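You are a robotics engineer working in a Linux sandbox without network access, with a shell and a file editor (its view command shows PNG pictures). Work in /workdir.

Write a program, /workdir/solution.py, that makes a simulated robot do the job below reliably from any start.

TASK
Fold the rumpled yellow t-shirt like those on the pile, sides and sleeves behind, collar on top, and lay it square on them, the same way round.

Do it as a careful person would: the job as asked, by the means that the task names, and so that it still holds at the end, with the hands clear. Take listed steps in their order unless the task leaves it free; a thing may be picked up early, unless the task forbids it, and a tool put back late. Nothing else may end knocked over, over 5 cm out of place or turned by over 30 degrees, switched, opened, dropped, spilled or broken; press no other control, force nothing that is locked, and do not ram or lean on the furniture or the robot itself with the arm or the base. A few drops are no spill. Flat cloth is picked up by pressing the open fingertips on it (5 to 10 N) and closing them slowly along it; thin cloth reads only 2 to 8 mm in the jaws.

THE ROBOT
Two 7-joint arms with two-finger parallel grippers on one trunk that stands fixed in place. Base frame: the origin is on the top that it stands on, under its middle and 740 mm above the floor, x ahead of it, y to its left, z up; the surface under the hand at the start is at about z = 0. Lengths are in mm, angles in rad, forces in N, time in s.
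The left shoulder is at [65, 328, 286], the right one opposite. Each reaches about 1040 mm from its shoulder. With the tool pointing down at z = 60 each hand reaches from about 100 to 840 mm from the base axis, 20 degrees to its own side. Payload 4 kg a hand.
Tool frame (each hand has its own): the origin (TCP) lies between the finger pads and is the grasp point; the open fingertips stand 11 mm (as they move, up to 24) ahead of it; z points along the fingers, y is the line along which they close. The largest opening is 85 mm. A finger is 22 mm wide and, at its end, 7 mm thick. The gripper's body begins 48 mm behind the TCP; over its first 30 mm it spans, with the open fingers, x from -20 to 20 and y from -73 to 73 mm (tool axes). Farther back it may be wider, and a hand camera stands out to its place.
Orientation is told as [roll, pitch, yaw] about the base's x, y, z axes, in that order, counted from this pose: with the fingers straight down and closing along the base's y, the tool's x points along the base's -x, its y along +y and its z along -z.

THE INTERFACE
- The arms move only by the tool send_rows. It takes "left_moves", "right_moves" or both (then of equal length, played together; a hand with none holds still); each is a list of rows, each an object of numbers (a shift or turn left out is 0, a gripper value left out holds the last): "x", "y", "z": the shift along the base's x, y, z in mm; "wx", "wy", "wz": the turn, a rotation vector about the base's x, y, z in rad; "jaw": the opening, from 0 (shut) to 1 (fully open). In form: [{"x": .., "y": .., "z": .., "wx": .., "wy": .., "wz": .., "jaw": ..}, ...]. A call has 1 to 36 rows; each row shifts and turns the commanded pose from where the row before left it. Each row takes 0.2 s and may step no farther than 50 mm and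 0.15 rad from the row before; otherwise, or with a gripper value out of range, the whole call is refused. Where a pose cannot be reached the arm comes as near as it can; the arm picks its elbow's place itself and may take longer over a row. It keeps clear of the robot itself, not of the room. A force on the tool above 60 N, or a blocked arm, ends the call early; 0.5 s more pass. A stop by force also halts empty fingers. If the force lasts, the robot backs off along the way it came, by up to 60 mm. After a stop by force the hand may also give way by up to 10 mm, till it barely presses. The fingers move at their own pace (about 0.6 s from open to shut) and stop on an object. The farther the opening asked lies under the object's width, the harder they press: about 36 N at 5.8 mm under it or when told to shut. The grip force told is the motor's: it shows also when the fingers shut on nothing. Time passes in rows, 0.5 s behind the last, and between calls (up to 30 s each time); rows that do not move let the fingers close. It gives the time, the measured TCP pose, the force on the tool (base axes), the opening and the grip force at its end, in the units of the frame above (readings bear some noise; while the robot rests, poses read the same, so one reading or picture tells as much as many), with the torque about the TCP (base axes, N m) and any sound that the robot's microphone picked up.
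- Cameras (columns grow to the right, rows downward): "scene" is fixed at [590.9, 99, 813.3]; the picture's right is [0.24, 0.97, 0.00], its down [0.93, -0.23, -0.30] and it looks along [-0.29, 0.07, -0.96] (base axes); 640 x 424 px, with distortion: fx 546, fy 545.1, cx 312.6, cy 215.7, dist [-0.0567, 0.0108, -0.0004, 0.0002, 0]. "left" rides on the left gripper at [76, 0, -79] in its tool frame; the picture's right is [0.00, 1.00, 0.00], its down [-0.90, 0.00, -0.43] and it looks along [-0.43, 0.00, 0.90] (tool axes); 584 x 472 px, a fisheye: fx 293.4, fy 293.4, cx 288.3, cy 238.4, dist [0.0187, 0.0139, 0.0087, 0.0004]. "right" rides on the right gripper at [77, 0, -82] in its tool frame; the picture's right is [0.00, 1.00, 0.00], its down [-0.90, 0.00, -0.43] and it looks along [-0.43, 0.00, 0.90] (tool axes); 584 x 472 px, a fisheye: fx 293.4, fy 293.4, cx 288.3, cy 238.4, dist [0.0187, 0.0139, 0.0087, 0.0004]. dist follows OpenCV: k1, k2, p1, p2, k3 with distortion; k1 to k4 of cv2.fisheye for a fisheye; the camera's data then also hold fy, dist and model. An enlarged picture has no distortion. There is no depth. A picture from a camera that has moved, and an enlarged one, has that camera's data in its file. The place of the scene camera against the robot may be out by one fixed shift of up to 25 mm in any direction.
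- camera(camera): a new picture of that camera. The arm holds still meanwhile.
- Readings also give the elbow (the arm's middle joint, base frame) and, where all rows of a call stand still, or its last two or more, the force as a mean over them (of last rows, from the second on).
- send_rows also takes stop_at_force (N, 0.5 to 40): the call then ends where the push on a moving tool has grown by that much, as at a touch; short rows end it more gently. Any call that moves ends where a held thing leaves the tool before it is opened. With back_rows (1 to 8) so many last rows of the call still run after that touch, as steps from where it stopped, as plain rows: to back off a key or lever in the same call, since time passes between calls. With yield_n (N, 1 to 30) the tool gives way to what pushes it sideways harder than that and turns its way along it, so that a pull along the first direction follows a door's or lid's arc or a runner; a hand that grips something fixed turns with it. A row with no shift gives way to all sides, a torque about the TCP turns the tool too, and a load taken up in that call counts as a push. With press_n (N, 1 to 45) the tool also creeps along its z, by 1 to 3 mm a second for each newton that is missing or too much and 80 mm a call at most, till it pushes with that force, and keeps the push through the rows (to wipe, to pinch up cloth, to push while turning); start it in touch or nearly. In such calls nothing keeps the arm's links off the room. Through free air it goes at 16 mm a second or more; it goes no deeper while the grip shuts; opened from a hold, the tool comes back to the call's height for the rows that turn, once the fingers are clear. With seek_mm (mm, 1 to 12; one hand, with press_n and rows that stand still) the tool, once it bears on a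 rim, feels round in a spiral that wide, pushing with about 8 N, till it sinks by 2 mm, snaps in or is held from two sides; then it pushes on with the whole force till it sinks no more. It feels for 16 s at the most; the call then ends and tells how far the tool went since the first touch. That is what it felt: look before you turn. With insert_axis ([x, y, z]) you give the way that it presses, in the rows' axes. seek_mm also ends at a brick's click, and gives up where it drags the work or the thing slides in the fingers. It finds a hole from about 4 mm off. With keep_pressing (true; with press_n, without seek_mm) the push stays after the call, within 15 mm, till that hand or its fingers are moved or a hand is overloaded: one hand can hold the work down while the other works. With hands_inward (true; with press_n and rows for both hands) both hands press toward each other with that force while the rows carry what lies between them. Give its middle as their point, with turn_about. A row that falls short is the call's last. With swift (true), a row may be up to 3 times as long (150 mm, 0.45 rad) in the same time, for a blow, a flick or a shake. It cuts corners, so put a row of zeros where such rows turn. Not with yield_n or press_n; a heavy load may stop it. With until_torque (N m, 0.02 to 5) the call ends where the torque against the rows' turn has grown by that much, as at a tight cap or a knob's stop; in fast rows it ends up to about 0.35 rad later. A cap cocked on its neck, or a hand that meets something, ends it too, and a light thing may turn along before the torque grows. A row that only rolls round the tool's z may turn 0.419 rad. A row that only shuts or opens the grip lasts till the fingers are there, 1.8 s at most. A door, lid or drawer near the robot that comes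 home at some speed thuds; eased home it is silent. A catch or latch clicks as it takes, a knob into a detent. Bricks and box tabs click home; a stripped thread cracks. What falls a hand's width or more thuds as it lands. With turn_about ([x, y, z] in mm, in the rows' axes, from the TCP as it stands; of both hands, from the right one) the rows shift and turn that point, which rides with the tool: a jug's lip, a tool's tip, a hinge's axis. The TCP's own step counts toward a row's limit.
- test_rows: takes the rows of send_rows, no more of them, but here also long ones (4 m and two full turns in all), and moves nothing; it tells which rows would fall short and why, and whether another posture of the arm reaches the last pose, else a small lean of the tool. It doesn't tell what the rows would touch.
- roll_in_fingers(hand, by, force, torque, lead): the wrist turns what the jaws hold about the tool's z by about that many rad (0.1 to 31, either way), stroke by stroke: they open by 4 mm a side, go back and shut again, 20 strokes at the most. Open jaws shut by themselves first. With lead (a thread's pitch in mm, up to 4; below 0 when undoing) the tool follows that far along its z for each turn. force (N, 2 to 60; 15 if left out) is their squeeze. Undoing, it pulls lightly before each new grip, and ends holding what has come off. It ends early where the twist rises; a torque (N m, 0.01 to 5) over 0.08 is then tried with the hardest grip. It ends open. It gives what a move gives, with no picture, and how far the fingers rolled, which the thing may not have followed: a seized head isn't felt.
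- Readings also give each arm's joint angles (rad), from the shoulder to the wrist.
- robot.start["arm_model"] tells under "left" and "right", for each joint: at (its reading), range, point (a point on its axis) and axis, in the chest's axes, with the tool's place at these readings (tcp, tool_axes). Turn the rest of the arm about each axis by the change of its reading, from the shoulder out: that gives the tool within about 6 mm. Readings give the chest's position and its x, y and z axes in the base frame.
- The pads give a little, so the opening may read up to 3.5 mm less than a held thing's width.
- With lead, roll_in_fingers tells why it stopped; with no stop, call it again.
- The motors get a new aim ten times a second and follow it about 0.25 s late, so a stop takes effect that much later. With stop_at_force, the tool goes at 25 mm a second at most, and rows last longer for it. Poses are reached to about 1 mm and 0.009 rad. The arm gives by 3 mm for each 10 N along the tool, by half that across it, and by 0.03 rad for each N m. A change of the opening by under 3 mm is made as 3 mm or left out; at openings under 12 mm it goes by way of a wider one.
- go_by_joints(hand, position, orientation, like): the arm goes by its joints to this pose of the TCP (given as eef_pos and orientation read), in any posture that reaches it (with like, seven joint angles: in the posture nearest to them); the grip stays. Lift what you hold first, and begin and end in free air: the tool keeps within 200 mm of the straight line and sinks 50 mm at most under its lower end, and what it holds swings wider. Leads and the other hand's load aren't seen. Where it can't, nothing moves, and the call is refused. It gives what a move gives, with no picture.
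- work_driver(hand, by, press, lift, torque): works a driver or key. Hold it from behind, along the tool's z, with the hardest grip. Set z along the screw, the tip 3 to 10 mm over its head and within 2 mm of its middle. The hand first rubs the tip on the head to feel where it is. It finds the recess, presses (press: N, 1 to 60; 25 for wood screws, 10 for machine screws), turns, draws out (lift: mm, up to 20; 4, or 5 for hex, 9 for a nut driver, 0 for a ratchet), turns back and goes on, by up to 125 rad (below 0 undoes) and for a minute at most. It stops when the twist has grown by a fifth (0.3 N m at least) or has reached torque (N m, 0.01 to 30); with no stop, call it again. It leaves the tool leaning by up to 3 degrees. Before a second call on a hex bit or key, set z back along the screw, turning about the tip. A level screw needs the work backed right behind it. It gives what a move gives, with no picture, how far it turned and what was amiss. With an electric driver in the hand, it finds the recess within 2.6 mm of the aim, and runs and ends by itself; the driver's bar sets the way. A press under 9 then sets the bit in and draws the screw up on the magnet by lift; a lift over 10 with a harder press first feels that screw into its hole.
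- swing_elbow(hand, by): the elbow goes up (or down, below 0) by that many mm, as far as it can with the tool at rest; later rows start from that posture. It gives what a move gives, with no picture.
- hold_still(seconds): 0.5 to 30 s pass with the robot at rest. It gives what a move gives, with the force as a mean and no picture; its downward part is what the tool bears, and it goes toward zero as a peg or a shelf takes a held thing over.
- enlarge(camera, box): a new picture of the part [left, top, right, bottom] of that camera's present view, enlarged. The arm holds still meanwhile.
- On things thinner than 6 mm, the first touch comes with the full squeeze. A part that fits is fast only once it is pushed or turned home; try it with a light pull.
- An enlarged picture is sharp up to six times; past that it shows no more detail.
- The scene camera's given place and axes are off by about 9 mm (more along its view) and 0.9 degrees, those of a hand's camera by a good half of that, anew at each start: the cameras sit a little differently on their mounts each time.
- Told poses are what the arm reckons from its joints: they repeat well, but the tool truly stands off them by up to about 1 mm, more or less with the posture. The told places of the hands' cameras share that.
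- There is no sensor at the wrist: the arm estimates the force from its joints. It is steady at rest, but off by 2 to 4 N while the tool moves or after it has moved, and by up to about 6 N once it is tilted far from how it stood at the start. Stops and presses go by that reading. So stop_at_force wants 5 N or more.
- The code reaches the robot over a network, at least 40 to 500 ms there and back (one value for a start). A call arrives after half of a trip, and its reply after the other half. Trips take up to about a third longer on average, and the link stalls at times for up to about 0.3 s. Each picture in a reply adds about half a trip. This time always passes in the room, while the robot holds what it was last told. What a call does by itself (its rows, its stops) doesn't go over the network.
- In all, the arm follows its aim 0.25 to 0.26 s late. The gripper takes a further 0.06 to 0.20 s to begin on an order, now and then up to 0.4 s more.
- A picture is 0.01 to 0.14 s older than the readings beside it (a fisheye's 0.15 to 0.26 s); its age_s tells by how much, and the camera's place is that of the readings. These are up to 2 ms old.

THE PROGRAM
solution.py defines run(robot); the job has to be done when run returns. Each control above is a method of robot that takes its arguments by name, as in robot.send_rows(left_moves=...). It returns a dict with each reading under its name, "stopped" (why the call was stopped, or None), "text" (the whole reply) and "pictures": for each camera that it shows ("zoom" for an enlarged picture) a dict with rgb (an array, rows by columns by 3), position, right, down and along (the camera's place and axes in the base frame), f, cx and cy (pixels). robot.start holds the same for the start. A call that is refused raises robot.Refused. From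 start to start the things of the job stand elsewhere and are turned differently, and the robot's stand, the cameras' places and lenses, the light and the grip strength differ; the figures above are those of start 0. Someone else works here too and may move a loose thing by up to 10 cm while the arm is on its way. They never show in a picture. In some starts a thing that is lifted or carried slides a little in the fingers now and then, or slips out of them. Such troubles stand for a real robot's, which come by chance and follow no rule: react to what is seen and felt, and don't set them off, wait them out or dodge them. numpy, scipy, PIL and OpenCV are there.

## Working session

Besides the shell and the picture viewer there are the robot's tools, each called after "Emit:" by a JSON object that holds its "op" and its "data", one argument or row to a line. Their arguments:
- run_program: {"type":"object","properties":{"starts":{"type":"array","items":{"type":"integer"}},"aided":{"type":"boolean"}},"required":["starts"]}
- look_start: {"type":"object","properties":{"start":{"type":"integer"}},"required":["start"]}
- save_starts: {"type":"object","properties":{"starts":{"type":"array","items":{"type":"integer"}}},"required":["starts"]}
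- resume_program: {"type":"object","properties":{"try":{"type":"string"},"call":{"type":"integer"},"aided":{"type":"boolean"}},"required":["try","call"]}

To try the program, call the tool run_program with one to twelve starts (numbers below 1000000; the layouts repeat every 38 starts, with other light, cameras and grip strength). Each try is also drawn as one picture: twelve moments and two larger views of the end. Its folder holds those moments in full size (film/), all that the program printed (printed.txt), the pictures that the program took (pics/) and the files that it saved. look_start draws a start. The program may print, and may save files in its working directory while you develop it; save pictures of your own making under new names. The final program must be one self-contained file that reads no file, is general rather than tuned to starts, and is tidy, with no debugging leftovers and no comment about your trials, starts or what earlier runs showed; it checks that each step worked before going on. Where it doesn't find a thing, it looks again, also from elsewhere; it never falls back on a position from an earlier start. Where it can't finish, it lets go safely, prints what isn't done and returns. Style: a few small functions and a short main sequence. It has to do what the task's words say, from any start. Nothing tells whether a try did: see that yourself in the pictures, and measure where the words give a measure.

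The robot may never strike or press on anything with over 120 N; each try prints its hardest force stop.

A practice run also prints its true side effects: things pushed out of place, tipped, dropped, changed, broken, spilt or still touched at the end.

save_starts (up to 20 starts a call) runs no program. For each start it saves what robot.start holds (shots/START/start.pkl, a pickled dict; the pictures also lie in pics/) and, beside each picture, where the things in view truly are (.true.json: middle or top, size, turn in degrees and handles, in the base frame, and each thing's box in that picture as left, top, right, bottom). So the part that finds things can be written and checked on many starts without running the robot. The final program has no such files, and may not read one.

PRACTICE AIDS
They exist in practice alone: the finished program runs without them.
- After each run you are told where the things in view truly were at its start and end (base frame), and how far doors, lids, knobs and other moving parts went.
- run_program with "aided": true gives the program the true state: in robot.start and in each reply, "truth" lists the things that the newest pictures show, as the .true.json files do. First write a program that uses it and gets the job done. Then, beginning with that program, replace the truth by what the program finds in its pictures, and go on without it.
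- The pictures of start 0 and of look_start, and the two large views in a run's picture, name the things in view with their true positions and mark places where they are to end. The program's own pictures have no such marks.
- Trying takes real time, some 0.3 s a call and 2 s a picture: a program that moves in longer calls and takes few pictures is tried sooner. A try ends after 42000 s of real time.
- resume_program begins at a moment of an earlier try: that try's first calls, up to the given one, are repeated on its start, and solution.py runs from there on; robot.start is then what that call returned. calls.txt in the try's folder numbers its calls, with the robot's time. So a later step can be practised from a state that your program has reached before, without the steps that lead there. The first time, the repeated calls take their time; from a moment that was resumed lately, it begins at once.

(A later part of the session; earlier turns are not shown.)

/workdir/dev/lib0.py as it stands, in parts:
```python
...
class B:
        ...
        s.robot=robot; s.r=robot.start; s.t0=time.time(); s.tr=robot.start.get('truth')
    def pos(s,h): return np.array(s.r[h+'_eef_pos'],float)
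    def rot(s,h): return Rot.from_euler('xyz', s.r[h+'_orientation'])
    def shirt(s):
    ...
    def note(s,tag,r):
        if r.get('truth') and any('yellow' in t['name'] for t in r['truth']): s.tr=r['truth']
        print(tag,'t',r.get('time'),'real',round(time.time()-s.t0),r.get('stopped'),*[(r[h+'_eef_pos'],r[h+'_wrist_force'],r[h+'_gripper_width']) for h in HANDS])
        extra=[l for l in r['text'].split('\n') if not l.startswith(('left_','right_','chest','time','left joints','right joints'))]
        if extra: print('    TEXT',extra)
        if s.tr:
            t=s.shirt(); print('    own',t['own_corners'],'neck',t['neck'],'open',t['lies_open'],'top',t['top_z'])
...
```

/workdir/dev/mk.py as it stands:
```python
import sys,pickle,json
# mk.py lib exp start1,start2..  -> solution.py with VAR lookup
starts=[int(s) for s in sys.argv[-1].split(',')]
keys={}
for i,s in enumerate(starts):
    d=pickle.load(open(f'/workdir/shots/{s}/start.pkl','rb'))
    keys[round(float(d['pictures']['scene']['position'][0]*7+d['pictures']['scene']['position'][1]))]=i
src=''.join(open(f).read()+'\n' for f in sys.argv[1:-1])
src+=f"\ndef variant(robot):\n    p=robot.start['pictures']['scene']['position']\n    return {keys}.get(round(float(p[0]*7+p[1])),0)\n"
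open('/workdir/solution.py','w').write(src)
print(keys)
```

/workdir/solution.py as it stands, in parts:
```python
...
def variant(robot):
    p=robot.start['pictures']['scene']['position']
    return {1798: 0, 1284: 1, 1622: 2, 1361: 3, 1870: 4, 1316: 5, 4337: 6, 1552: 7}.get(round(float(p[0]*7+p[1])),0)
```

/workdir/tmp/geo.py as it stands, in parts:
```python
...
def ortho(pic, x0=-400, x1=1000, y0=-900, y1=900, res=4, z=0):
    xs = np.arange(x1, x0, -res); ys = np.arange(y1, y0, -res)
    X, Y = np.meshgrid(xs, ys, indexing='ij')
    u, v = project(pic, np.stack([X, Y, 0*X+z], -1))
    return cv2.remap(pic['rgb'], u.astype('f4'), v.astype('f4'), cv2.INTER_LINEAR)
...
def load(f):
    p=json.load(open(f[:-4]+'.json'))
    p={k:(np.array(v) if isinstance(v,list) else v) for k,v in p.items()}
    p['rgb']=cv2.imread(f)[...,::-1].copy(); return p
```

View /workdir/tmp/v.png

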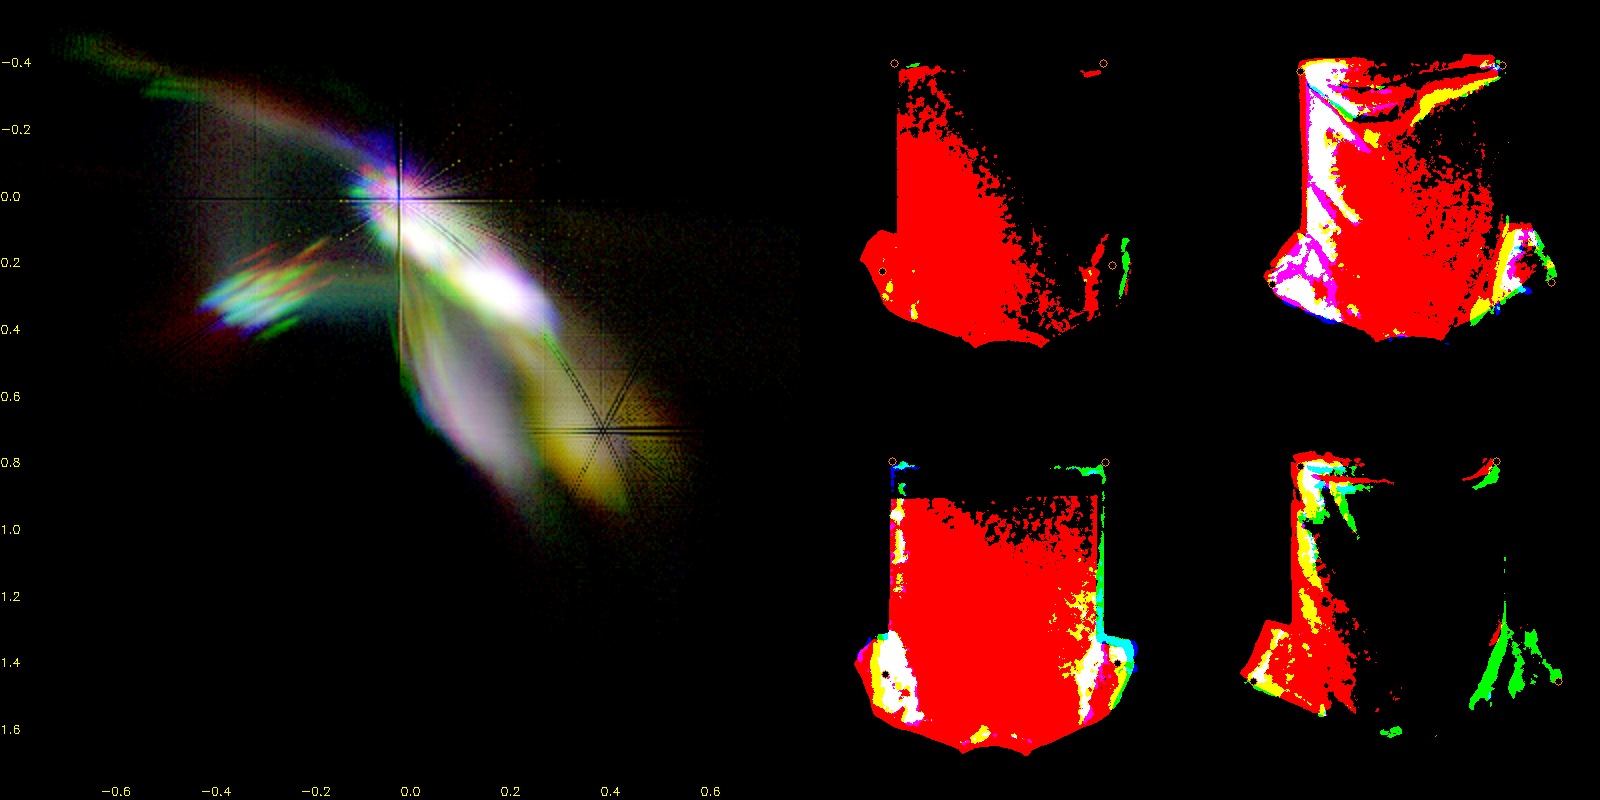

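```bash
cd /workdir; python3 - <<'E'
import sys,glob,re; sys.path.insert(0,'tmp')
from geo import *
outs=[];raw=[];ort=[]
for s in (30,35,36,4):
    run=f'runs/005_start{s}'
    own=eval(re.findall(r'own (\[\[.*?\]\])',open(run+'/printed.txt').read())[-1])
    ms=[]
    for c in ('left','right','scene'):
        p=load(sorted(glob.glob(f'{run}/pics/*_{c}.png'))[-1])
        o=ortho(p,150,750,-360,240,1.5,z=3); h=cv2.cvtColor(cv2.GaussianBlur(o,(3,3),0).astype('f4')/255,cv2.COLOR_RGB2HSV)
        m=(h[...,0]>41)&(h[...,0]<70)&(h[...,1]>.22)
        ms.append(m.astype('u1')*255)
        t=(h[...,0]<41)&(h[...,1]>.2)
        print(s,c,np.percentile(h[m],[2,50,98],axis=0).round(2).T.tolist(),np.percentile(h[t],[2,50,98],axis=0).round(2)[:,:2].T.tolist())
        if c=='left': raw.append(cv2.resize(p['rgb'][...,::-1],(400,323))); 
    m=np.dstack(ms).copy()
    for q in own: cv2.circle(m,(int((240-q[1])/1.5),int((750-q[0])/1.5)),3,(0,0,0),-1); cv2.circle(m,(int((240-q[1])/1.5),int((750-q[0])/1.5)),4,(0,128,255),1)
    outs.append(m)
cv2.imwrite('tmp/v.png',np.vstack([np.hstack(raw),np.hstack(outs)]))
E
```

```text
30 left [[43.29, 53.24, 56.19], [0.22, 0.29, 0.42], [0.89, 0.98, 0.99]] [[30.0, 33.49, 37.89], [0.31, 0.37, 0.42]]
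30 right [[43.89, 48.12, 51.15], [0.25, 0.36, 0.5], [0.95, 1.0, 1.0]] [[27.14, 30.99, 37.5], [0.21, 0.41, 0.46]]
30 scene [[43.76, 48.1, 53.02], [0.33, 0.49, 0.61], [0.88, 0.98, 1.0]] [[27.07, 30.34, 39.31], [0.21, 0.42, 0.48]]
35 left [[44.3, 51.24, 53.04], [0.3, 0.39, 0.57], [0.73, 0.85, 0.89]] [[27.37, 30.94, 36.56], [0.32, 0.38, 0.43]]
35 right [[43.23, 49.79, 51.43], [0.34, 0.42, 0.56], [0.73, 0.89, 0.92]] [[22.35, 26.57, 34.65], [0.25, 0.35, 0.4]]
35 scene [[44.81, 52.42, 55.17], [0.37, 0.48, 0.59], [0.64, 0.82, 0.87]] [[28.8, 32.0, 36.53], [0.3, 0.37, 0.43]]
36 left [[43.64, 48.52, 49.59], [0.37, 0.43, 0.54], [0.89, 0.98, 1.0]] [[28.86, 31.46, 38.35], [0.32, 0.43, 0.49]]
36 right [[44.35, 51.16, 52.58], [0.34, 0.41, 0.54], [0.81, 0.91, 0.93]] [[29.55, 32.5, 37.69], [0.33, 0.39, 0.44]]
36 scene [[44.6, 48.98, 51.26], [0.44, 0.55, 0.6], [0.74, 0.88, 0.93]] [[28.29, 30.86, 34.15], [0.36, 0.41, 0.47]]
4 left [[41.14, 56.8, 63.16], [0.22, 0.31, 0.43], [0.78, 0.91, 0.95]] [[34.58, 38.44, 40.91], [0.29, 0.33, 0.38]]
4 right [[44.42, 51.92, 53.64], [0.28, 0.36, 0.53], [0.83, 0.97, 0.99]] [[30.42, 34.29, 37.81], [0.29, 0.36, 0.41]]
4 scene [[46.22, 54.0, 60.0], [0.25, 0.38, 0.54], [0.84, 1.0, 1.0]] [[29.06, 32.31, 36.49], [0.26, 0.34, 0.4]]
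```

View /workdir/tmp/v.png

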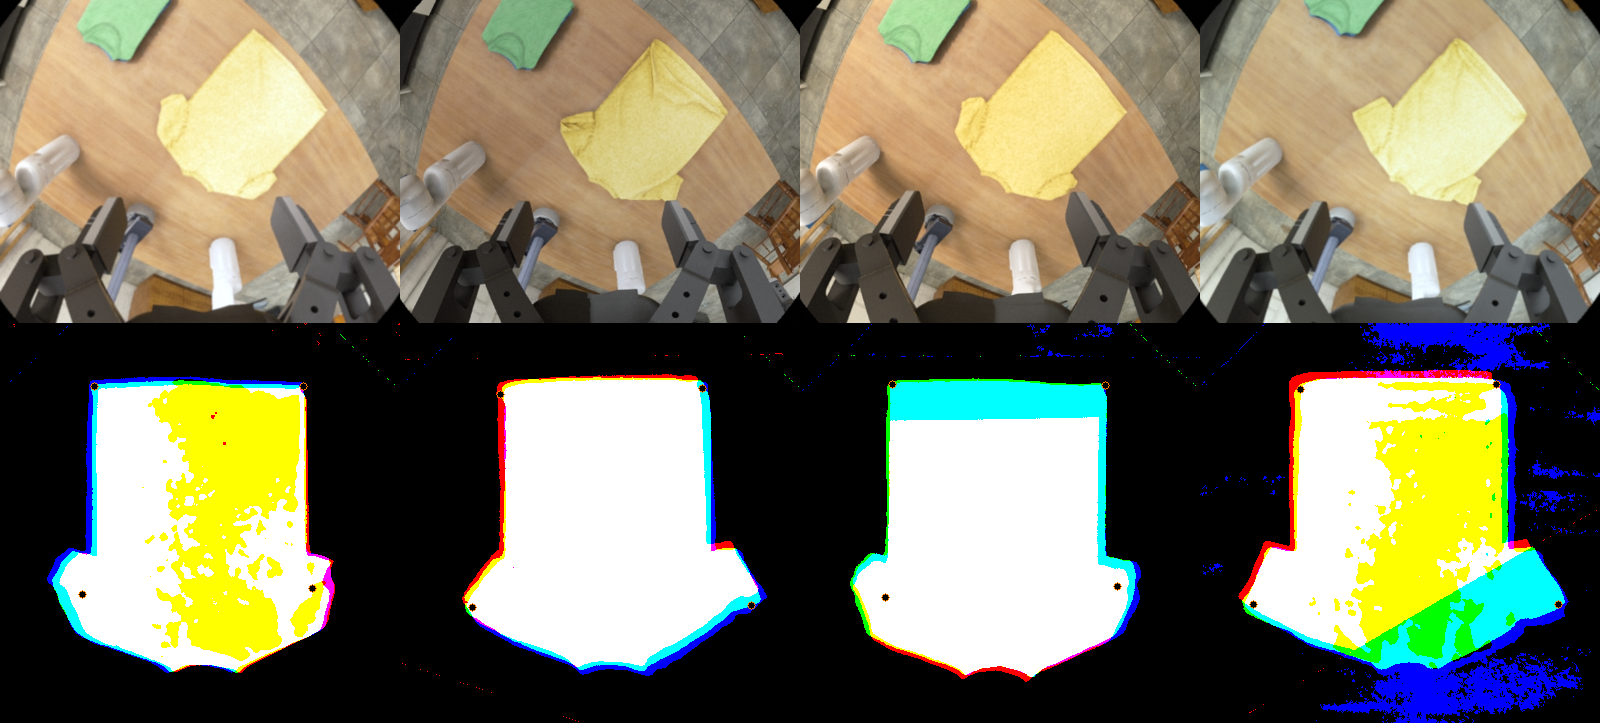

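```bash
cd /workdir/dev; cat > p1_vision.py <<'E'
"""Fold the rumpled yellow t-shirt like those on the pile and lay it on them."""
import cv2
import numpy as np
from scipy import ndimage
from scipy.spatial.transform import Rotation

HANDS = ('left', 'right')
CELL, ORIGIN, SHAPE = 2.0, np.array([-260.0, -800.0]), (740, 800)
GRID = ORIGIN + CELL * np.moveaxis(np.indices(SHAPE), 0, -1)
UNSEEN, OTHER, WOOD, YELLOW, PILE = range(5)


def unit(v):
    return v / (np.linalg.norm(v, axis=-1, keepdims=True) + 1e-9)


def heading(v):
    return np.arctan2(v[..., 1], v[..., 0])


def toward(angle):
    return np.stack([np.cos(angle), np.sin(angle)], -1)


def left_of(v):
    return np.stack([-v[..., 1], v[..., 0]], -1)


def length(v):
    return np.linalg.norm(v, axis=-1)


def wrap(angle):
    return (angle + np.pi) % (2 * np.pi) - np.pi


# ---------------------------------------------------------------- pictures

def project(pic, points):
    """Pixel places of points in the base frame; negative where a point can't be seen."""
    d = points - pic['position']
    x, y, z = d @ pic['right'], d @ pic['down'], d @ pic['along']
    k = pic['dist']
    if pic['model'] == 'fisheye':
        r = np.hypot(x, y) + 1e-9
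        t = np.arctan2(r, z)
        scale = t * np.polyval([*k[::-1], 1], t * t) / r
        seen = t < 1.05
    else:
        z = np.maximum(z, 1)
        r2 = (x * x + y * y) / (z * z)
        scale = (1 + k[0] * r2 + k[1] * r2 * r2) / z
        seen = r2 < 1.2
    u, v = pic['f'] * x * scale + pic['cx'], pic['fy'] * y * scale + pic['cy']
    return np.where(seen, u, -99).astype('f4'), np.where(seen, v, -99).astype('f4')


def from_above(pic, image, z, blend=cv2.INTER_NEAREST):
    """An image that goes with the picture, as a map of the level plane at height z."""
    return cv2.remap(image, *project(pic, np.dstack([GRID, np.full(SHAPE, z)])), blend)


def hsv_of(pic):
    return cv2.split(cv2.cvtColor(cv2.GaussianBlur(pic['rgb'].astype('f4') / 255, (0, 0), 0.7), cv2.COLOR_RGB2HSV))


def label(pic):
    """Sort the pixels by colour; hues count from the table's, which takes out a colour cast."""
    hue, sat, val = hsv_of(pic)
    woody = (hue > 15) & (hue < 44) & (sat > 0.22) & (val > 0.45)
    wood_hue = pic.get('wood_hue') or (np.median(hue[woody]) if woody.any() else 31)
    labels = np.full(hue.shape, OTHER, 'u1')
    labels[(hue > wood_hue - 14) & (hue < wood_hue + 9.5) & (sat > 0.17) & (val > 0.25)] = WOOD
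    labels[(hue >= wood_hue + 9.5) & (hue < 72) & (sat > np.interp(val, [0.2, 0.6, 0.9], [0.5, 0.32, 0.13]))] = YELLOW
    labels[(hue > 85) & (hue < 250) & (sat > 0.2) & (val > 0.2)] = PILE
    if pic['model'] == 'fisheye':
        labels[int(pic['cy'] + 0.13 * pic['f']):] = UNSEEN
    return labels


def blob(mask, near=None):
    """The largest patch of a map, with its holes filled."""
    mask = cv2.morphologyEx(mask.astype('u1'), cv2.MORPH_OPEN, np.ones((3, 3), 'u1'))
    count, parts, stats, _ = cv2.connectedComponentsWithStats(mask)
    if count < 2:
        return mask > 0
    return ndimage.binary_fill_holes(parts == 1 + np.argmax(stats[1:, cv2.CC_STAT_AREA]))


def area(mask):
    return mask.sum() * CELL ** 2


def outline(mask):
    """The rim of a patch as points 2 mm apart, counter-clockwise."""
    rim = max(cv2.findContours(mask.astype('u1'), cv2.RETR_EXTERNAL, cv2.CHAIN_APPROX_NONE)[0], key=len)
    rim = ndimage.gaussian_filter1d(ORIGIN + CELL * rim[:, 0, ::-1], 1.0, axis=0, mode='wrap')
    if np.sum(left_of(rim) * np.roll(rim, -1, 0)) < 0:
        rim = rim[::-1]
    rim = np.vstack([rim, rim[:1]])
    run = np.r_[0, np.cumsum(length(np.diff(rim, axis=0)))]
    at = np.arange(0, run[-1], 2.0)
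    return np.column_stack([np.interp(at, run, rim[:, i]) for i in (0, 1)])


def bends(rim, span=12):
    """For each point of a rim, how far it turns there (convex above 0) and the outward direction."""
    before, after = unit(rim - np.roll(rim, span, 0)), unit(np.roll(rim, -span, 0) - rim)
    return wrap(heading(after) - heading(before)), -left_of(unit(before + after))


def corners(rim, least=0.6):
    turn, _ = bends(rim)
    return np.flatnonzero((turn == ndimage.maximum_filter1d(turn, 21, mode='wrap')) & (turn > least))
E
cd /workdir; python3 - <<'E'
import sys,pickle,glob; sys.path.insert(0,'dev'); sys.path.insert(0,'tmp')
from p1_vision import *
from geo import load
pal=np.array([[0,0,0],[90,90,90],[40,80,140],[0,255,255],[0,200,0]],'u1')
ims=[]
for i in range(38):
    d=pickle.load(open(f'shots/{i}/start.pkl','rb'))
    for c in ('left','right'):
        ims.append(cv2.resize(pal[label(d['pictures'][c])][:280],(195,94),interpolation=cv2.INTER_AREA))
for f in sorted(glob.glob('runs/005_start*/pics/03[5-9]_left.png')+glob.glob('runs/005_start*/pics/03[5-9]_right.png'))[:14]:
    ims.append(cv2.resize(pal[label(load(f))][:280],(195,94),interpolation=cv2.INTER_AREA))
ims+=[ims[0]*0]*(90-len(ims))
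cv2.imwrite('tmp/v.png',np.vstack([np.hstack(ims[j*9:j*9+9]) for j in range(10)]))
E
```

```text
(no output)
```

View /workdir/tmp/v.png

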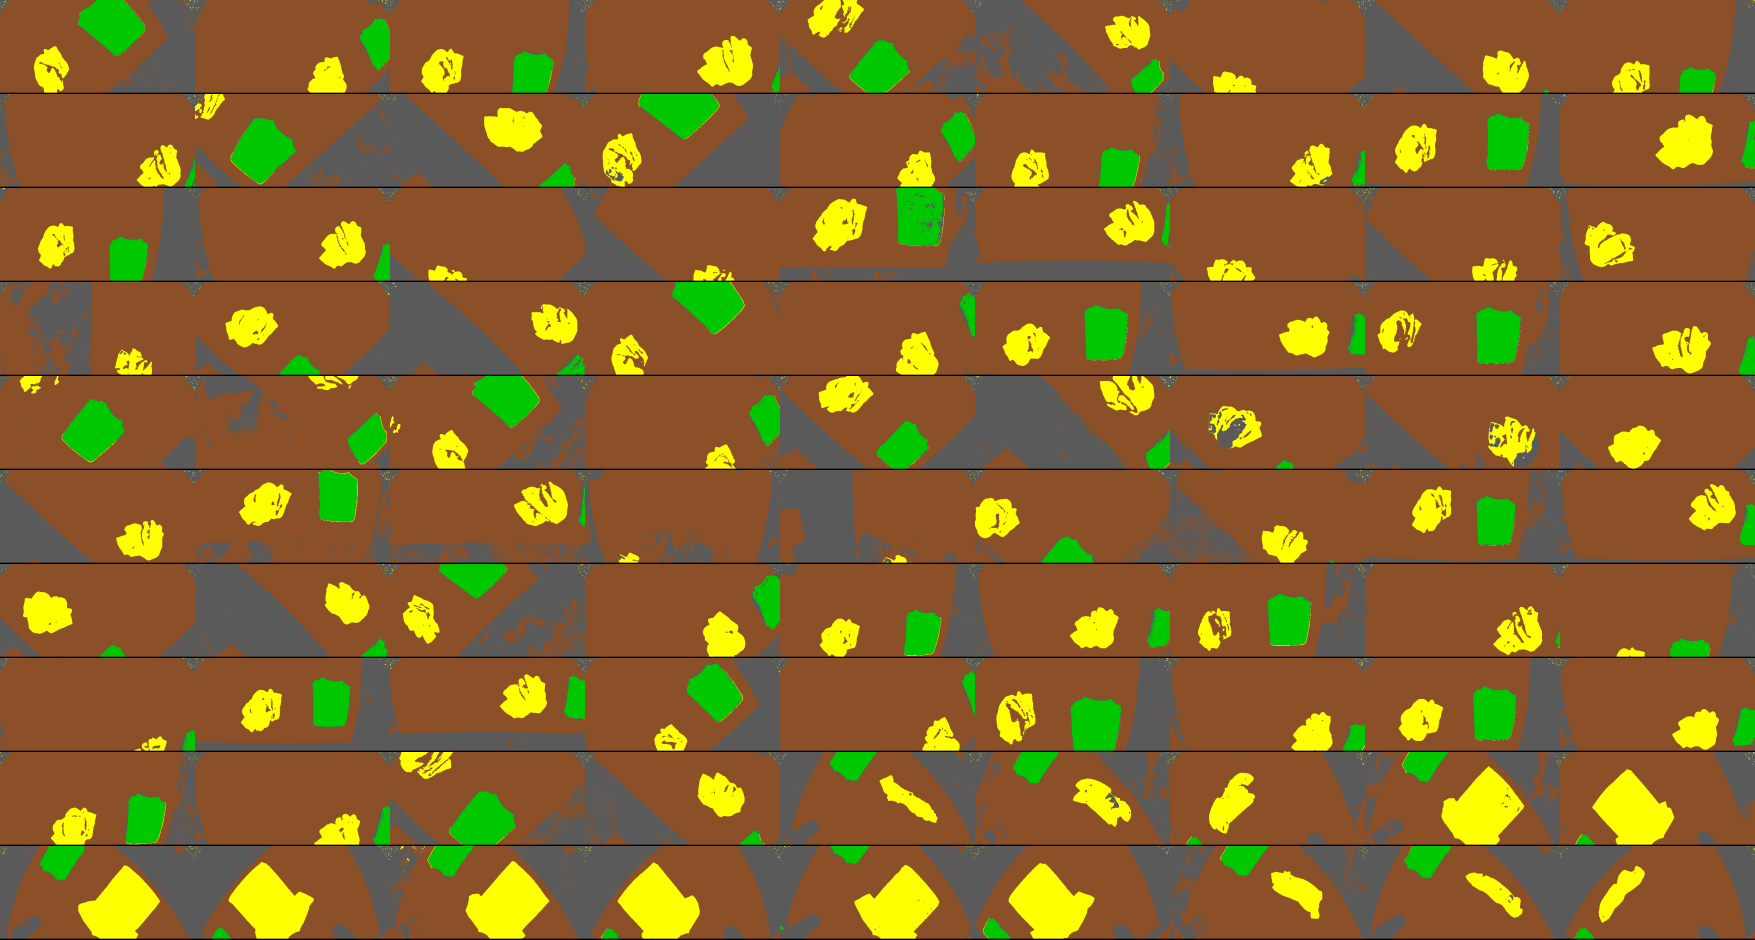

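```bash
cd /workdir; python3 - <<'E'
import sys,pickle,glob; sys.path.insert(0,'dev'); sys.path.insert(0,'tmp')
from p1_vision import *
rows=[[],[],[]]
for i,c in ((21,'left'),(21,'right'),(18,'right'),(24,'left'),(6,'left'),(13,'right')):
    d=pickle.load(open(f'shots/{i}/start.pkl','rb')); p=d['pictures'][c]
    h,s,v=hsv_of(p)
    rows[0].append(cv2.resize(p['rgb'][...,::-1],(300,242),interpolation=cv2.INTER_AREA))
    for k,(a,b,ra,rb) in enumerate(((s,h,1,90),(s,v,1,1.01))):
        H,_,_=np.histogram2d(a[:280].ravel(),b[:280].ravel(),(121,150),[[0,ra],[0,rb]])
        im=cv2.applyColorMap(cv2.resize(np.clip(np.log1p(H)*32,0,255).astype('u1'),(300,242),interpolation=0),cv2.COLORMAP_INFERNO)
        for t in np.arange(0,1,.2): cv2.putText(im,f'{t:.1f}',(0,int(t*242)+4),0,.35,(255,255,255))
        for t in np.linspace(0,rb,10)[1:-1]: cv2.putText(im,f'{t:.0f}' if k==0 else f'{t:.1f}',(int(t/rb*300)-8,238),0,.35,(255,255,255))
        rows[k+1].append(im)
cv2.imwrite('tmp/v.png',np.vstack([np.hstack(r) for r in rows]))
E
```

```text
(no output)
```

View /workdir/tmp/v.png

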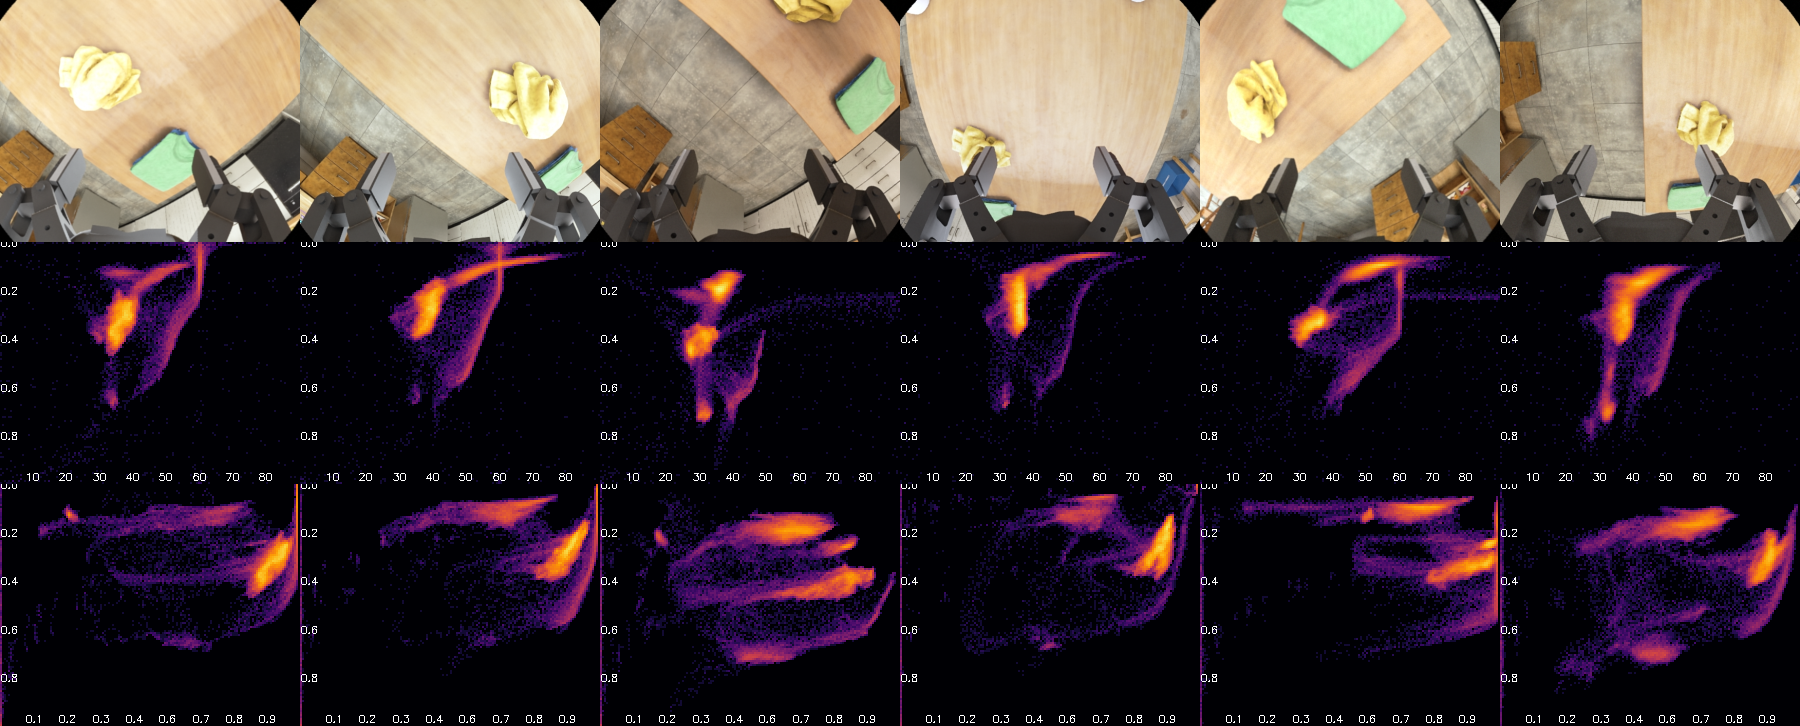

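```bash
cd /workdir/dev; python3 - <<'E'
s=open('p1_vision.py').read()
a=s.index('def label(pic)'); b=s.index('def blob(')
s=s[:a]+'''def label(pic):
    """Sort the pixels by colour. Colours count from the table's, which takes out a colour cast."""
    hue, sat, val = hsv_of(pic)
    tint, level = hue + 25 * sat, sat + 0.6 * val
    woody = (hue > 15) & (tint < 52) & (sat > 0.2) & (sat < 0.56) & (level > 0.7)
    if woody.sum() < 500:
        return np.full(hue.shape, UNSEEN, 'u1')
    wood_hue, wood_sat, wood_tint, wood_level = (np.median(a[woody]) for a in (hue, sat, tint, level))
    labels = np.full(hue.shape, OTHER, 'u1')
    labels[(abs(tint - wood_tint) < 11) & (level > wood_level - 0.19) & (sat < wood_sat + 0.2)] = WOOD
    vivid = sat > np.interp(val, [0.15, 0.6, 0.85, 0.96], [0.55, 0.33, 0.22, 0.08])
    labels[(tint > wood_tint + 9.5) & (hue > wood_hue + 4) & (hue < 72) & vivid] = YELLOW
    labels[(val > 0.97) & (sat < 0.12)] = YELLOW
    labels[(hue > 85) & (hue < 250) & (sat > np.interp(val, [0.6, 0.9], [0.2, 0.12])) & (val > 0.2)] = PILE
    if pic['model'] == 'fisheye':
        labels[int(pic['cy'] + 0.13 * pic['f']):] = UNSEEN
    return labels


'''+s[b:]
s=s.replace('def blob(mask, near=None)','def blob(mask)')
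open('p1_vision.py','w').write(s)
E
cat > p0_debug.py <<'E'
import time as _time  #D
_T0 = _time.time(); _N = [0]; CFG = {}  #D
def log(*a):  #D
    with open('log.txt', 'a') as f: print(*[np.round(x, 2).tolist() if isinstance(x, (np.ndarray, float)) else x for x in a], file=f)  #D
def show(name, pic, mask=None, marks=(), z=4):  #D
    im = from_above(pic, pic['rgb'], z, cv2.INTER_LINEAR)[..., ::-1].copy()  #D
    if mask is not None: cv2.drawContours(im, cv2.findContours(mask.astype('u1'), cv2.RETR_EXTERNAL, cv2.CHAIN_APPROX_NONE)[0], -1, (255, 0, 0), 1)  #D
    for m in marks: cv2.circle(im, tuple(int(v) for v in ((np.array(m)[:2] - ORIGIN) / CELL)[::-1]), 3, (0, 0, 255), -1)  #D
    c = np.argwhere(mask).mean(0).astype(int) if mask is not None and mask.any() else np.array([330, 400])  #D
    im = np.pad(im, ((160, 160), (160, 160), (0, 0)))[c[0]:c[0] + 320, c[1]:c[1] + 320][::-1, ::-1]  #D
    _N[0] += 1; cv2.imwrite(f'd{_N[0]:02d}_{name}.png', im)  #D
E
cat > p2_motion.py <<'E'


# ---------------------------------------------------------------- the arms

class Trouble(Exception):
    """A step went wrong; the shirt has to be looked at afresh."""


def pose(xy, z, yaw, jaw, lean=(0, 0)):
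    """A hand's aim. lean is the level direction in which the fingers point, as long as their tilt."""
    return np.array([*xy, z, yaw, *lean, jaw], float)


def turn_of(aim):
    tilt = np.stack([aim[..., 5], -aim[..., 4], 0 * aim[..., 3]], -1)
    return Rotation.from_rotvec(tilt) * Rotation.from_rotvec(aim[..., 3:4] * [0, 0, 1])


class Arms:
    """Both arms: their readings, moves through lists of aims, and their cameras."""

    def __init__(self, robot):
        self.robot, self.now = robot, robot.start
        joints = {h: np.array(robot.start['arm_model'][h]['point']) for h in HANDS}
        self.shoulder = {h: joints[h][1] + robot.start['chest position'] for h in HANDS}
        self.upper, self.fore = (length(joints['left'][i] - joints['left'][i + 2]) for i in (1, 3))
        self.hand = length(joints['left'][5] - robot.start['arm_model']['left']['tcp'])
        self.yaw, self.jaw = dict.fromkeys(HANDS, np.pi), dict.fromkeys(HANDS, 1.0)
        self.camera_error = {h: np.zeros(3) for h in HANDS}

    def turn(self, hand):
        return Rotation.from_euler('xyz', self.now[hand + '_orientation'])

    def at(self, hand):
        """The hand's present pose, in the form of an aim."""
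        fingers = self.turn(hand).apply([0, 0, -1])
        aim = pose(self.now[hand + '_eef_pos'][:2], self.now[hand + '_eef_pos'][2], 0, self.jaw[hand],
                   unit(fingers[:2]) * np.arccos(np.clip(-fingers[2], -1, 1)))
        aim[3] = self.yaw[hand] + wrap((turn_of(aim).inv() * self.turn(hand)).as_rotvec()[2] - self.yaw[hand])
        return aim

    def free_yaw(self, hand, xy):
        """The yaw at which the last joint stands in the middle of its range."""
        return heading(xy - self.shoulder[hand][:2]) + np.pi

    def shortfall(self, hand, aims):
        """By about how many mm each aim lies beyond what shoulder, elbow and wrist allow."""
        fingers = turn_of(aims).apply([0, 0, -1])
        wrist = aims[..., :3] - self.hand * fingers - self.shoulder[hand]
        span = length(wrist)
        sag = np.arccos(np.clip((span ** 2 + self.fore ** 2 - self.upper ** 2) / (2 * span * self.fore), -1, 1))
        rise = np.arctan2(wrist[..., 2], length(wrist[..., :2])) - sag
        forearm = np.concatenate([unit(wrist[..., :2]) * np.cos(rise)[..., None], np.sin(rise)[..., None]], -1)
        bend = np.arccos(np.clip(np.sum(forearm * fingers, -1), -1, 1))
        return np.maximum.reduce([span - (self.upper + self.fore - 17), 258 - span, 300 * (bend - 1.8), 0 * span])

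    def within_reach(self, hand, aim):
        """The aim, leant from or toward the shoulder as little as reaching it takes."""
        extra = np.array(sorted(np.arange(-0.7, 1.3, 0.01), key=abs))
        tries = np.tile(aim, (len(extra), 1))
        tries[:, 4:6] += extra[:, None] * unit(aim[:2] - self.shoulder[hand][:2])
        return tries[np.argmin(self.shortfall(hand, tries))]

    def rows(self, legs, step):
        """Rows that take the hands through the legs, each a dict of aims; a hand left out waits."""
        last = {h: self.at(h) for h in HANDS if any(h in leg for leg in legs)}
        sent = dict(last)
        rows = {h: [] for h in last}
        for leg in legs:
            goal = {h: leg.get(h, last[h]) for h in last}
            for count in range(1, 200):
                paths = {h: np.array([sent[h]] + [self.within_reach(h, aim) for aim in
                                                  np.linspace(last[h], goal[h], count + 1)[1:]]) for h in last}
                steps = {h: np.hstack([np.diff(p[:, :3], axis=0), (turn_of(p[1:]) * turn_of(p[:-1]).inv()).as_rotvec()])
                         for h, p in paths.items()}
                if all(length(s[:, :3]).max() <= step and length(s[:, 3:]).max() <= 0.145 for s in steps.values()):
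                    break
            for h in last:
                rows[h] += [dict(zip(('x', 'y', 'z', 'wx', 'wy', 'wz', 'jaw'), [*map(float, s), float(goal[h][6])]))
                            for s in steps[h]]
                sent[h], last[h] = paths[h][-1], goal[h]
        return rows, last

    def move(self, *legs, step=48, **options):
        rows, goals = self.rows(legs, step)
        for first in range(0, len(rows[next(iter(rows))]), 36):
            self.now = self.robot.send_rows(**{h + '_moves': r[first:first + 36] for h, r in rows.items()}, **options)
            self.note(len(rows[next(iter(rows))][first:first + 36]))  #D
            if self.now['stopped']:
                break
        for h in goals:
            self.yaw[h], self.jaw[h] = goals[h][3], goals[h][6]
        return self.now['stopped']

    def note(self, n=0):  #D
        import inspect; r = self.now  #D
        extra = [l[:230] for l in r['text'].split('\n') if not l.startswith(('left_', 'right_', 'chest', 'time', 'left joints', 'right joints'))]  #D
        log(f"  {inspect.stack()[2].function}[{n}] t={r['time']} r={_time.time() - _T0:.0f}", *[f"{h[0]}:{np.round(r[h + '_eef_pos']).astype(int).tolist()} F{np.round(r[h + '_wrist_force']).astype(int).tolist()} w{r[h + '_gripper_width']}" for h in HANDS], *extra)  #D

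    def changed(self, hand, z=None, jaw=None, shift=(0, 0, 0)):
        aim = self.at(hand)
        aim[:3] += shift
        aim[2], aim[6] = aim[2] if z is None else z, aim[6] if jaw is None else jaw
        return aim

    def picture(self, hand):
        pic = dict(self.robot.camera(camera=hand)['pictures'][hand])
        pic['position'] = pic['position'] - self.turn(hand).apply(self.camera_error[hand])
        pic['labels'] = label(pic)
        return pic
E
cat > p3_look.py <<'E'


# ---------------------------------------------------------------- looking

LOOK_HEIGHT = 440


def rest_aim(arms, hand):
    return pose(arms.shoulder[hand][:2] + [330, 0], 400, np.pi, 1)


def unwind(arms):
    """Bring both arms into a posture with the elbow up and the last joint free to turn either way."""
    for hand in HANDS:
        arms.now = arms.robot.go_by_joints(hand=hand, position=rest_aim(arms, hand)[:3].tolist(),
                                           orientation=[0, 0, np.pi], like=[0, 0.3, 0, 1.4, 0, 1.4, 0])
        arms.yaw[hand] = np.pi


def viewpoint(arms, hand, spot, height=LOOK_HEIGHT):
    """An aim from which the hand points at a spot on the table."""
    spot = spot + [0, 110 if hand == 'left' else -110]
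    out = unit(spot - arms.shoulder[hand][:2])
    aims = np.array([pose(spot - height * np.sin(t) * out, height * np.cos(t), np.pi + 0.4 * heading(out), 1, t * out)
                     for t in np.arange(0, 0.9, 0.02)])
    return aims[np.argmin(arms.shortfall(hand, aims))]


def look(arms, spot, height=LOOK_HEIGHT):
    arms.move({h: viewpoint(arms, h, spot, height) for h in HANDS})
    return [arms.picture(h) for h in HANDS]


def patch(pics, kind, z):
    """Where some picture shows that kind of thing at height z, and none shows the bare table."""
    maps = np.array([from_above(p, p['labels'], z) for p in pics])
    wholes = [blob(m == kind) for m in maps]
    return blob(np.any(wholes, 0) & ~np.any((maps == WOOD) & ~np.array(wholes), 0))


def calibrate(arms, hand, spot):
    """Find how the hand's camera sits off its told place: it sees the shirt from one place, turned both ways."""
    eye = arms.shoulder[hand][:2] + unit(spot - arms.shoulder[hand][:2]) * min(length(spot - arms.shoulder[hand][:2]), 470)
    seen, turns = [], []
    for swing in (-1.5, 1.5):
        yaw = arms.free_yaw(hand, eye) + swing
        arms.move({hand: pose(eye + 76 * toward(yaw), LOOK_HEIGHT - 20, yaw, 1)})
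        pic = arms.picture(hand)
        seen.append(from_above(pic, pic['labels'], 0))
        turns.append(arms.turn(hand).as_matrix()[:2, :2])
    arms.move({hand: rest_aim(arms, hand)})
    both = (seen[0] != UNSEEN) & (seen[1] != UNSEEN)
    shapes = [blob((s == YELLOW) & both) for s in seen]
    if min(map(area, shapes)) > 5000 and not any((ndimage.binary_dilation(s) & ~both).any() for s in shapes):
        error = np.linalg.solve(turns[0] - turns[1], GRID[shapes[0]].mean(0) - GRID[shapes[1]].mean(0))
        log('calib', hand, error, [area(s) for s in shapes])  #D
        if length(error) < 18:
            arms.camera_error[hand][:2] += error


class Pile:
    """The top shirt of the pile: its middle, size and height, and the direction in which its collar lies."""

    def __init__(self, pics, height=None):
        tops = []
        for pic in pics:
            hue = hsv_of(pic)[0]
            cloth = pic['labels'] == PILE
            tops.append((cloth & (abs(hue - np.median(hue[cloth])) < 35) if cloth.any() else cloth).astype('u1'))
        heights = np.arange(20.0, 110, 4) if height is None else [height]
        pairs = [[from_above(p, t, z) > 0 for p, t in zip(pics, tops)] for z in heights]
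        best = np.argmax([(a & b).sum() / max((a | b).sum(), 1) for a, b in pairs])
        self.top, self.mask = heights[best], blob(pairs[best][0] & pairs[best][1])
        if area(self.mask) < 20000:
            raise Trouble('the pile is not to be seen')
        middle, size, angle = cv2.minAreaRect(GRID[self.mask].astype('f4'))
        axis = toward(np.radians(angle) + np.pi / 2 * (size[1] > size[0]))
        self.middle, self.width, self.long = np.array(middle), min(size) + CELL, max(size) + CELL
        along = (GRID[self.mask] - self.middle) @ axis
        self.up = axis * np.sign(np.sum(along < 22 - self.long / 2) - np.sum(along > self.long / 2 - 22))
        log('pile', self.middle, self.width, self.long, self.top, np.degrees(heading(self.up)))  #D


def farthest_corners(mask):
    rim = outline(mask)
    tips = corners(rim)
    gaps = length(rim[tips, None] - rim[None, tips])
    pair = tips[list(np.unravel_index(np.argmax(gaps), gaps.shape))]
    return rim[pair], bends(rim)[1][pair]


def find_hem(mask, wide=(280, 345)):
    """The two square corners with a straight edge of about that length between them, or None."""
    rim = outline(mask)
    best, found = 16, None
    for i in corners(rim):
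        for j in corners(rim):
            edge = np.roll(rim, -i, 0)[:(j - i) % len(rim) + 1]
            if not wide[0] < length(rim[j] - rim[i]) < wide[1]:
                continue
            across = unit(rim[j] - rim[i])
            sides = rim[(i - np.arange(8, 75)) % len(rim)] - rim[i], rim[(j + np.arange(8, 75)) % len(rim)] - rim[j]
            flaw = np.std((edge - rim[i]) @ left_of(across)) * 2 + sum(np.mean(abs(s @ across)) for s in sides) / 2
            if flaw < best and all(s[-1] @ left_of(across) > 100 for s in sides):
                best, found = flaw, rim[[i, j]]
    log('hem', found, best)  #D
    return found
E
cat > e4.py <<'E'


JAW = 0.55
def grip_yaw(arms, hand, xy, out, *later):
    """Of the two yaws that close the fingers along out, the one that leaves the wrist most room."""
    free = arms.free_yaw(hand, xy)
    return free + (heading(out) - free) % np.pi - np.pi / 2


def pinch(arms, grips, z=0, jaw=JAW):
    arms.move({h: pose(xy, z + 130, yaw, jaw) for h, (xy, yaw) in grips.items()})
    arms.move({h: pose(xy, z + 29, yaw, jaw) for h, (xy, yaw) in grips.items()})
    arms.move(*[{h: arms.changed(h, jaw=j * jaw) for h in grips} for j in (1, 1, *CFG['close'])], press_n=CFG['press'])


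def let_go(arms, hands, jaw=0.35):
    back = {h: arms.turn(h).apply([0, 0, 1]) for h in hands}
    arms.move({h: arms.changed(h, jaw=jaw) for h in hands}, {h: arms.changed(h, jaw=jaw, shift=40 * back[h]) for h in hands},
              {h: arms.changed(h, jaw=jaw, shift=40 * back[h] + [0, 0, 90]) for h in hands})


def shirt(arms, spot, name):
    pics = look(arms, spot)
    mask = patch(pics, YELLOW, 4)
    show(name, pics[0], mask)
    r = arms.robot.enlarge(camera='left', box=[140, 20, 440, 270])
    return mask, pics


def lay(arms, end, run, half, hang, yaws, lean):
    side = left_of(run) * np.sign(left_of(run)[1])
    def both(back, z, tilt=0):
        return {h: pose(end - run * back + s * side * half, z, yaws[h], 0, -run * tilt) for h, s in zip(HANDS, (1, -1))}
    arms.move(both(hang + 50, hang + 45), both(hang - 10, hang - 15), both(30, 45, lean), both(0, 32, lean))
    let_go(arms, HANDS)


def fold(arms, grips, ends, apex, land, lean, n=8):
    legs = []
    for t in np.linspace(0, np.pi, n + 1)[1:]:
        leg = {}
        for h, (xy, yaw) in grips.items():
            way = ends[h] - xy
            leg[h] = pose(xy + way * (1 - np.cos(t)) / 2, 28 + (land - 28) * t / np.pi + apex * length(way) / 2 * np.sin(t), yaw, 0, -unit(way) * lean * t / np.pi)
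        legs.append(leg)
    arms.move(*legs)
    let_go(arms, grips)


def run(robot):
    var = variant(robot)
    CFG.update(close=[(0.5, 0), (0,), (0.66, 0.33, 0)][var % 3], press=7, lean=[0.0, 0.5][var // 2 % 2], apex=[0.6, 0.9][var % 2])
    log(var, CFG)
    arms = Arms(robot)
    unwind(arms)
    mask, pics = shirt(arms, np.array([450., 0]), 'first')
    c = GRID[mask].mean(0)
    arms.move({h: rest_aim(arms, h) for h in HANDS})
    arms.move({h: arms.changed(h, jaw=0) for h in HANDS}); arms.move({h: arms.changed(h, jaw=1) for h in HANDS})
    for h in HANDS: calibrate(arms, h, c)
    pc = GRID[patch(pics, PILE, 30)].mean(0)
    pile = Pile(look(arms, pc))
    mask, pics = shirt(arms, c, 'heap')
    tips, outs = farthest_corners(mask)
    order = np.argsort(-tips[:, 1]); log('tips', tips, outs)
    grips = {h: (tips[i] - 14 * outs[i], grip_yaw(arms, h, tips[i], outs[i])) for h, i in zip(HANDS, order)}
    pinch(arms, grips)
    hem0 = np.array([660., -50]); up = np.array([-1., 0])
    P = lambda x, w, z: {h: pose([x, hem0[1] + s * w / 2], z, np.pi, 0) for h, s in zip(HANDS, (1, -1))}
    w = length(tips[0] - tips[1])
    arms.move({h: arms.changed(h, z=110) for h in HANDS}, P(500, w + 60, 400))
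    arms.move(P(500, 620, 400), stop_at_force=6)
    w = length(arms.at('left')[:2] - arms.at('right')[:2]) - 25
    lay(arms, hem0 + up * 330, up, w / 2, 300, dict.fromkeys(HANDS, np.pi), 0)
    mask, pics = shirt(arms, hem0 + up * 170, 'lay1')
    hem = find_hem(mask)
    e = unit(hem[1] - hem[0]); n = left_of(e)
    outs = [unit(-e - n), unit(e - n)]
    order = np.argsort(-hem[:, 1])
    grips = {h: (hem[i] - 14 * outs[i], grip_yaw(arms, h, hem[i], outs[i])) for h, i in zip(HANDS, order)}
    pinch(arms, grips)
    w = length(grips['left'][0] - grips['right'][0]) + 4
    yaws = {h: grips[h][1] + wrap(heading(up) - heading(n)) for h in HANDS}
    arms.move({h: pose([480, hem0[1] + s * w / 2], 330, yaws[h], 0) for h, s in zip(HANDS, (1, -1))})
    lay(arms, hem0, -up, w / 2, 420, yaws, CFG['lean'] * 0.6)
    for k in range(2):
        mask, pics = shirt(arms, hem0 + up * 215, f'flat{k}')
        rim = outline(mask)
        if k == 0:
            hem = find_hem(mask); o = hem.mean(0); e = unit(hem[1] - hem[0]); n = left_of(e); half = length(hem[1] - hem[0]) / 2
            log('flat', area(mask), half * 2, ((rim - o) @ n).max())
        out = e * (1, -1)[k]
        s, a = (rim - o) @ out, (rim - o) @ n
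        i = np.argmax(s + 0.3 * a - 1e3 * (a < 200)); j = np.argmax(s - a)
        normal = bends(rim)[1][i]
        pts = [rim[i] - 12 * unit(normal + out), rim[j] - 10 * out + 18 * n]
        order = np.argsort([p[0] for p in pts])[::(1 if out[1] > 0 else -1)]
        grips = {h: (pts[i], grip_yaw(arms, h, pts[i], out)) for h, i in zip(HANDS, order)}
        line = pile.width / 2
        ends = {h: xy - out * (2 * ((xy - o) @ out - line)) for h, (xy, _) in grips.items()}
        log('side', k, [g[0].round() for g in grips.values()], [v.round() for v in ends.values()])
        pinch(arms, grips)
        fold(arms, grips, ends, CFG['apex'], 36, CFG['lean'], 6)
    mask, pics = shirt(arms, hem0 + up * 215, 'strip')
    rim = outline(mask); s, a = (rim - o) @ e, (rim - o) @ n
    for a0 in (20, 100, 200, 300, 360): log('  strip', a0, s[abs(a - a0) < 5].min(), s[abs(a - a0) < 5].max())
    lo, hi = s[abs(a - 25) < 10].min(), s[abs(a - 25) < 10].max()
    top = a[(abs(s) < 15)].max(); bot = a[abs(s) < 70].min()
    log('top', top, 'bot', bot)
    pts = [o + e * v + n * (a[(abs(s - v) < 8) & (a < 100)].min() + 13) for v in (lo + 20, hi - 20)]
    order = np.argsort([-p[1] for p in pts])
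    grips = {h: (pts[i], heading(np.array([0, -sg])) % (2 * np.pi) + wrap(heading(n) - np.pi)) for h, i, sg in zip(HANDS, order, (1, -1))}
    ends = {h: xy + n * (top - 22 - (xy - o) @ n) for h, (xy, _) in grips.items()}
    pinch(arms, grips)
    fold(arms, grips, ends, CFG['apex'], 44, CFG['lean'], 10)
    mask, pics = shirt(arms, hem0 + up * 300, 'pack')
    rim = outline(mask); s, a = (rim - o) @ e, (rim - o) @ n
    log('pack', s.min(), s.max(), a.min(), a.max())
    mid = (s.min() + s.max()) / 2
    xy = o + e * mid + n * (a[abs(s - mid) < 12].max() - [14, 22][var // 4 % 2]); hang = (xy - o) @ n - a.min(); over = a.max() - (xy - o) @ n
    arms.move({h: rest_aim(arms, h) for h in HANDS})
    yaw = heading(n) + np.pi / 2
    yaw = arms.free_yaw('left', xy) + wrap(yaw - arms.free_yaw('left', xy))
    pinch(arms, {'left': (xy, yaw)}, z=4, jaw=0.75)
    end = pile.middle + pile.up * (pile.long / 2 - over)
    yaw2 = heading(-pile.up) + np.pi / 2
    yaw2 = arms.free_yaw('left', end) + wrap(yaw2 - arms.free_yaw('left', end))
    H = pile.top + hang + 60
    arms.move({'left': pose(xy - n * 100, 150, yaw, 0)}, {'left': pose(xy - n * 150, H, yaw, 0), 'right': pose([250, -330], 250, np.pi + 0.6, 1, [0.7, 0.9])})
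    arms.picture('right'); arms.picture('left')
    far = end - pile.up * (hang - 10)
    arms.move({'left': pose(far, H, yaw2, 0)})
    arms.picture('right'); robot.camera(camera='scene')
    tilt = -pile.up * [0.5, 0.9][var // 2 % 2]
    arms.move({'left': pose(far + pile.up * 30, H - 50, yaw2, 0, tilt * 0.3)}, {'left': pose(end - pile.up * 40, pile.top + 80, yaw2, 0, tilt)}, {'left': pose(end, pile.top + 36, yaw2, 0, tilt)})
    arms.picture('right')
    let_go(arms, ['left'], 0.4)
    pics = look(arms, pile.middle)
    mask = patch(pics, YELLOW, pile.top + 15)
    show('end', pics[0], mask, z=pile.top + 15)
    robot.enlarge(camera='left', box=[170, 50, 410, 250])
    rim = outline(mask); s, a = (rim - pile.middle) @ left_of(pile.up), (rim - pile.middle) @ pile.up
    log('end', s.min(), s.max(), a.min(), a.max())
E
python3 mk.py p1_vision.py p0_debug.py p2_motion.py p3_look.py e4.py 1,7,9,17,30,35,36,4 && python3 -c "
import sys; sys.path.insert(0,'/workdir'); import solution as S, pickle, numpy as np, time
class R: start=pickle.load(open('/workdir/shots/1/start.pkl','rb'))
a=S.Arms(R); print(a.upper,a.fore,a.hand,a.shoulder,a.at('left'))
a.yaw['left']=0.
t=time.time(); r,l=a.rows([{'left':S.viewpoint(a,'left',np.array([700.,0]))}],48); print(len(r['left']),l,time.time()-t)
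"
```

```text
{1798: 0, 1284: 1, 1622: 2, 1361: 3, 1870: 4, 1316: 5, 4337: 6, 1552: 7}
420.7771143966839 314.38303071253705 309.50003231017604 {'left': array([ 60.4, 335.4, 286. ]), 'right': array([  57.6, -334.8,  286. ])} [440.8 131.6 295.6   0.    0.    0.    1. ]
21 {'left': array([ 6.25705381e+02,  1.36182000e+02,  4.32891225e+02,  3.00606537e+00,
        1.69766662e-01, -5.98270882e-02,  1.00000000e+00])} 0.11003804206848145
```

```bash
cd /workdir/dev; sed -i "s|self.shoulder = {h: joints\[h\]\[1\] + robot.start\['chest position'\] for h in HANDS}|self.shoulder = {h: np.r_[joints[h][0, :2], joints[h][1, 2]] + robot.start['chest position'] for h in HANDS}|" p2_motion.py; python3 mk.py p1_vision.py p0_debug.py p2_motion.py p3_look.py e4.py 1,7,9,17,30,35,36,4
```

```text
{1798: 0, 1284: 1, 1622: 2, 1361: 3, 1870: 4, 1316: 5, 4337: 6, 1552: 7}
```

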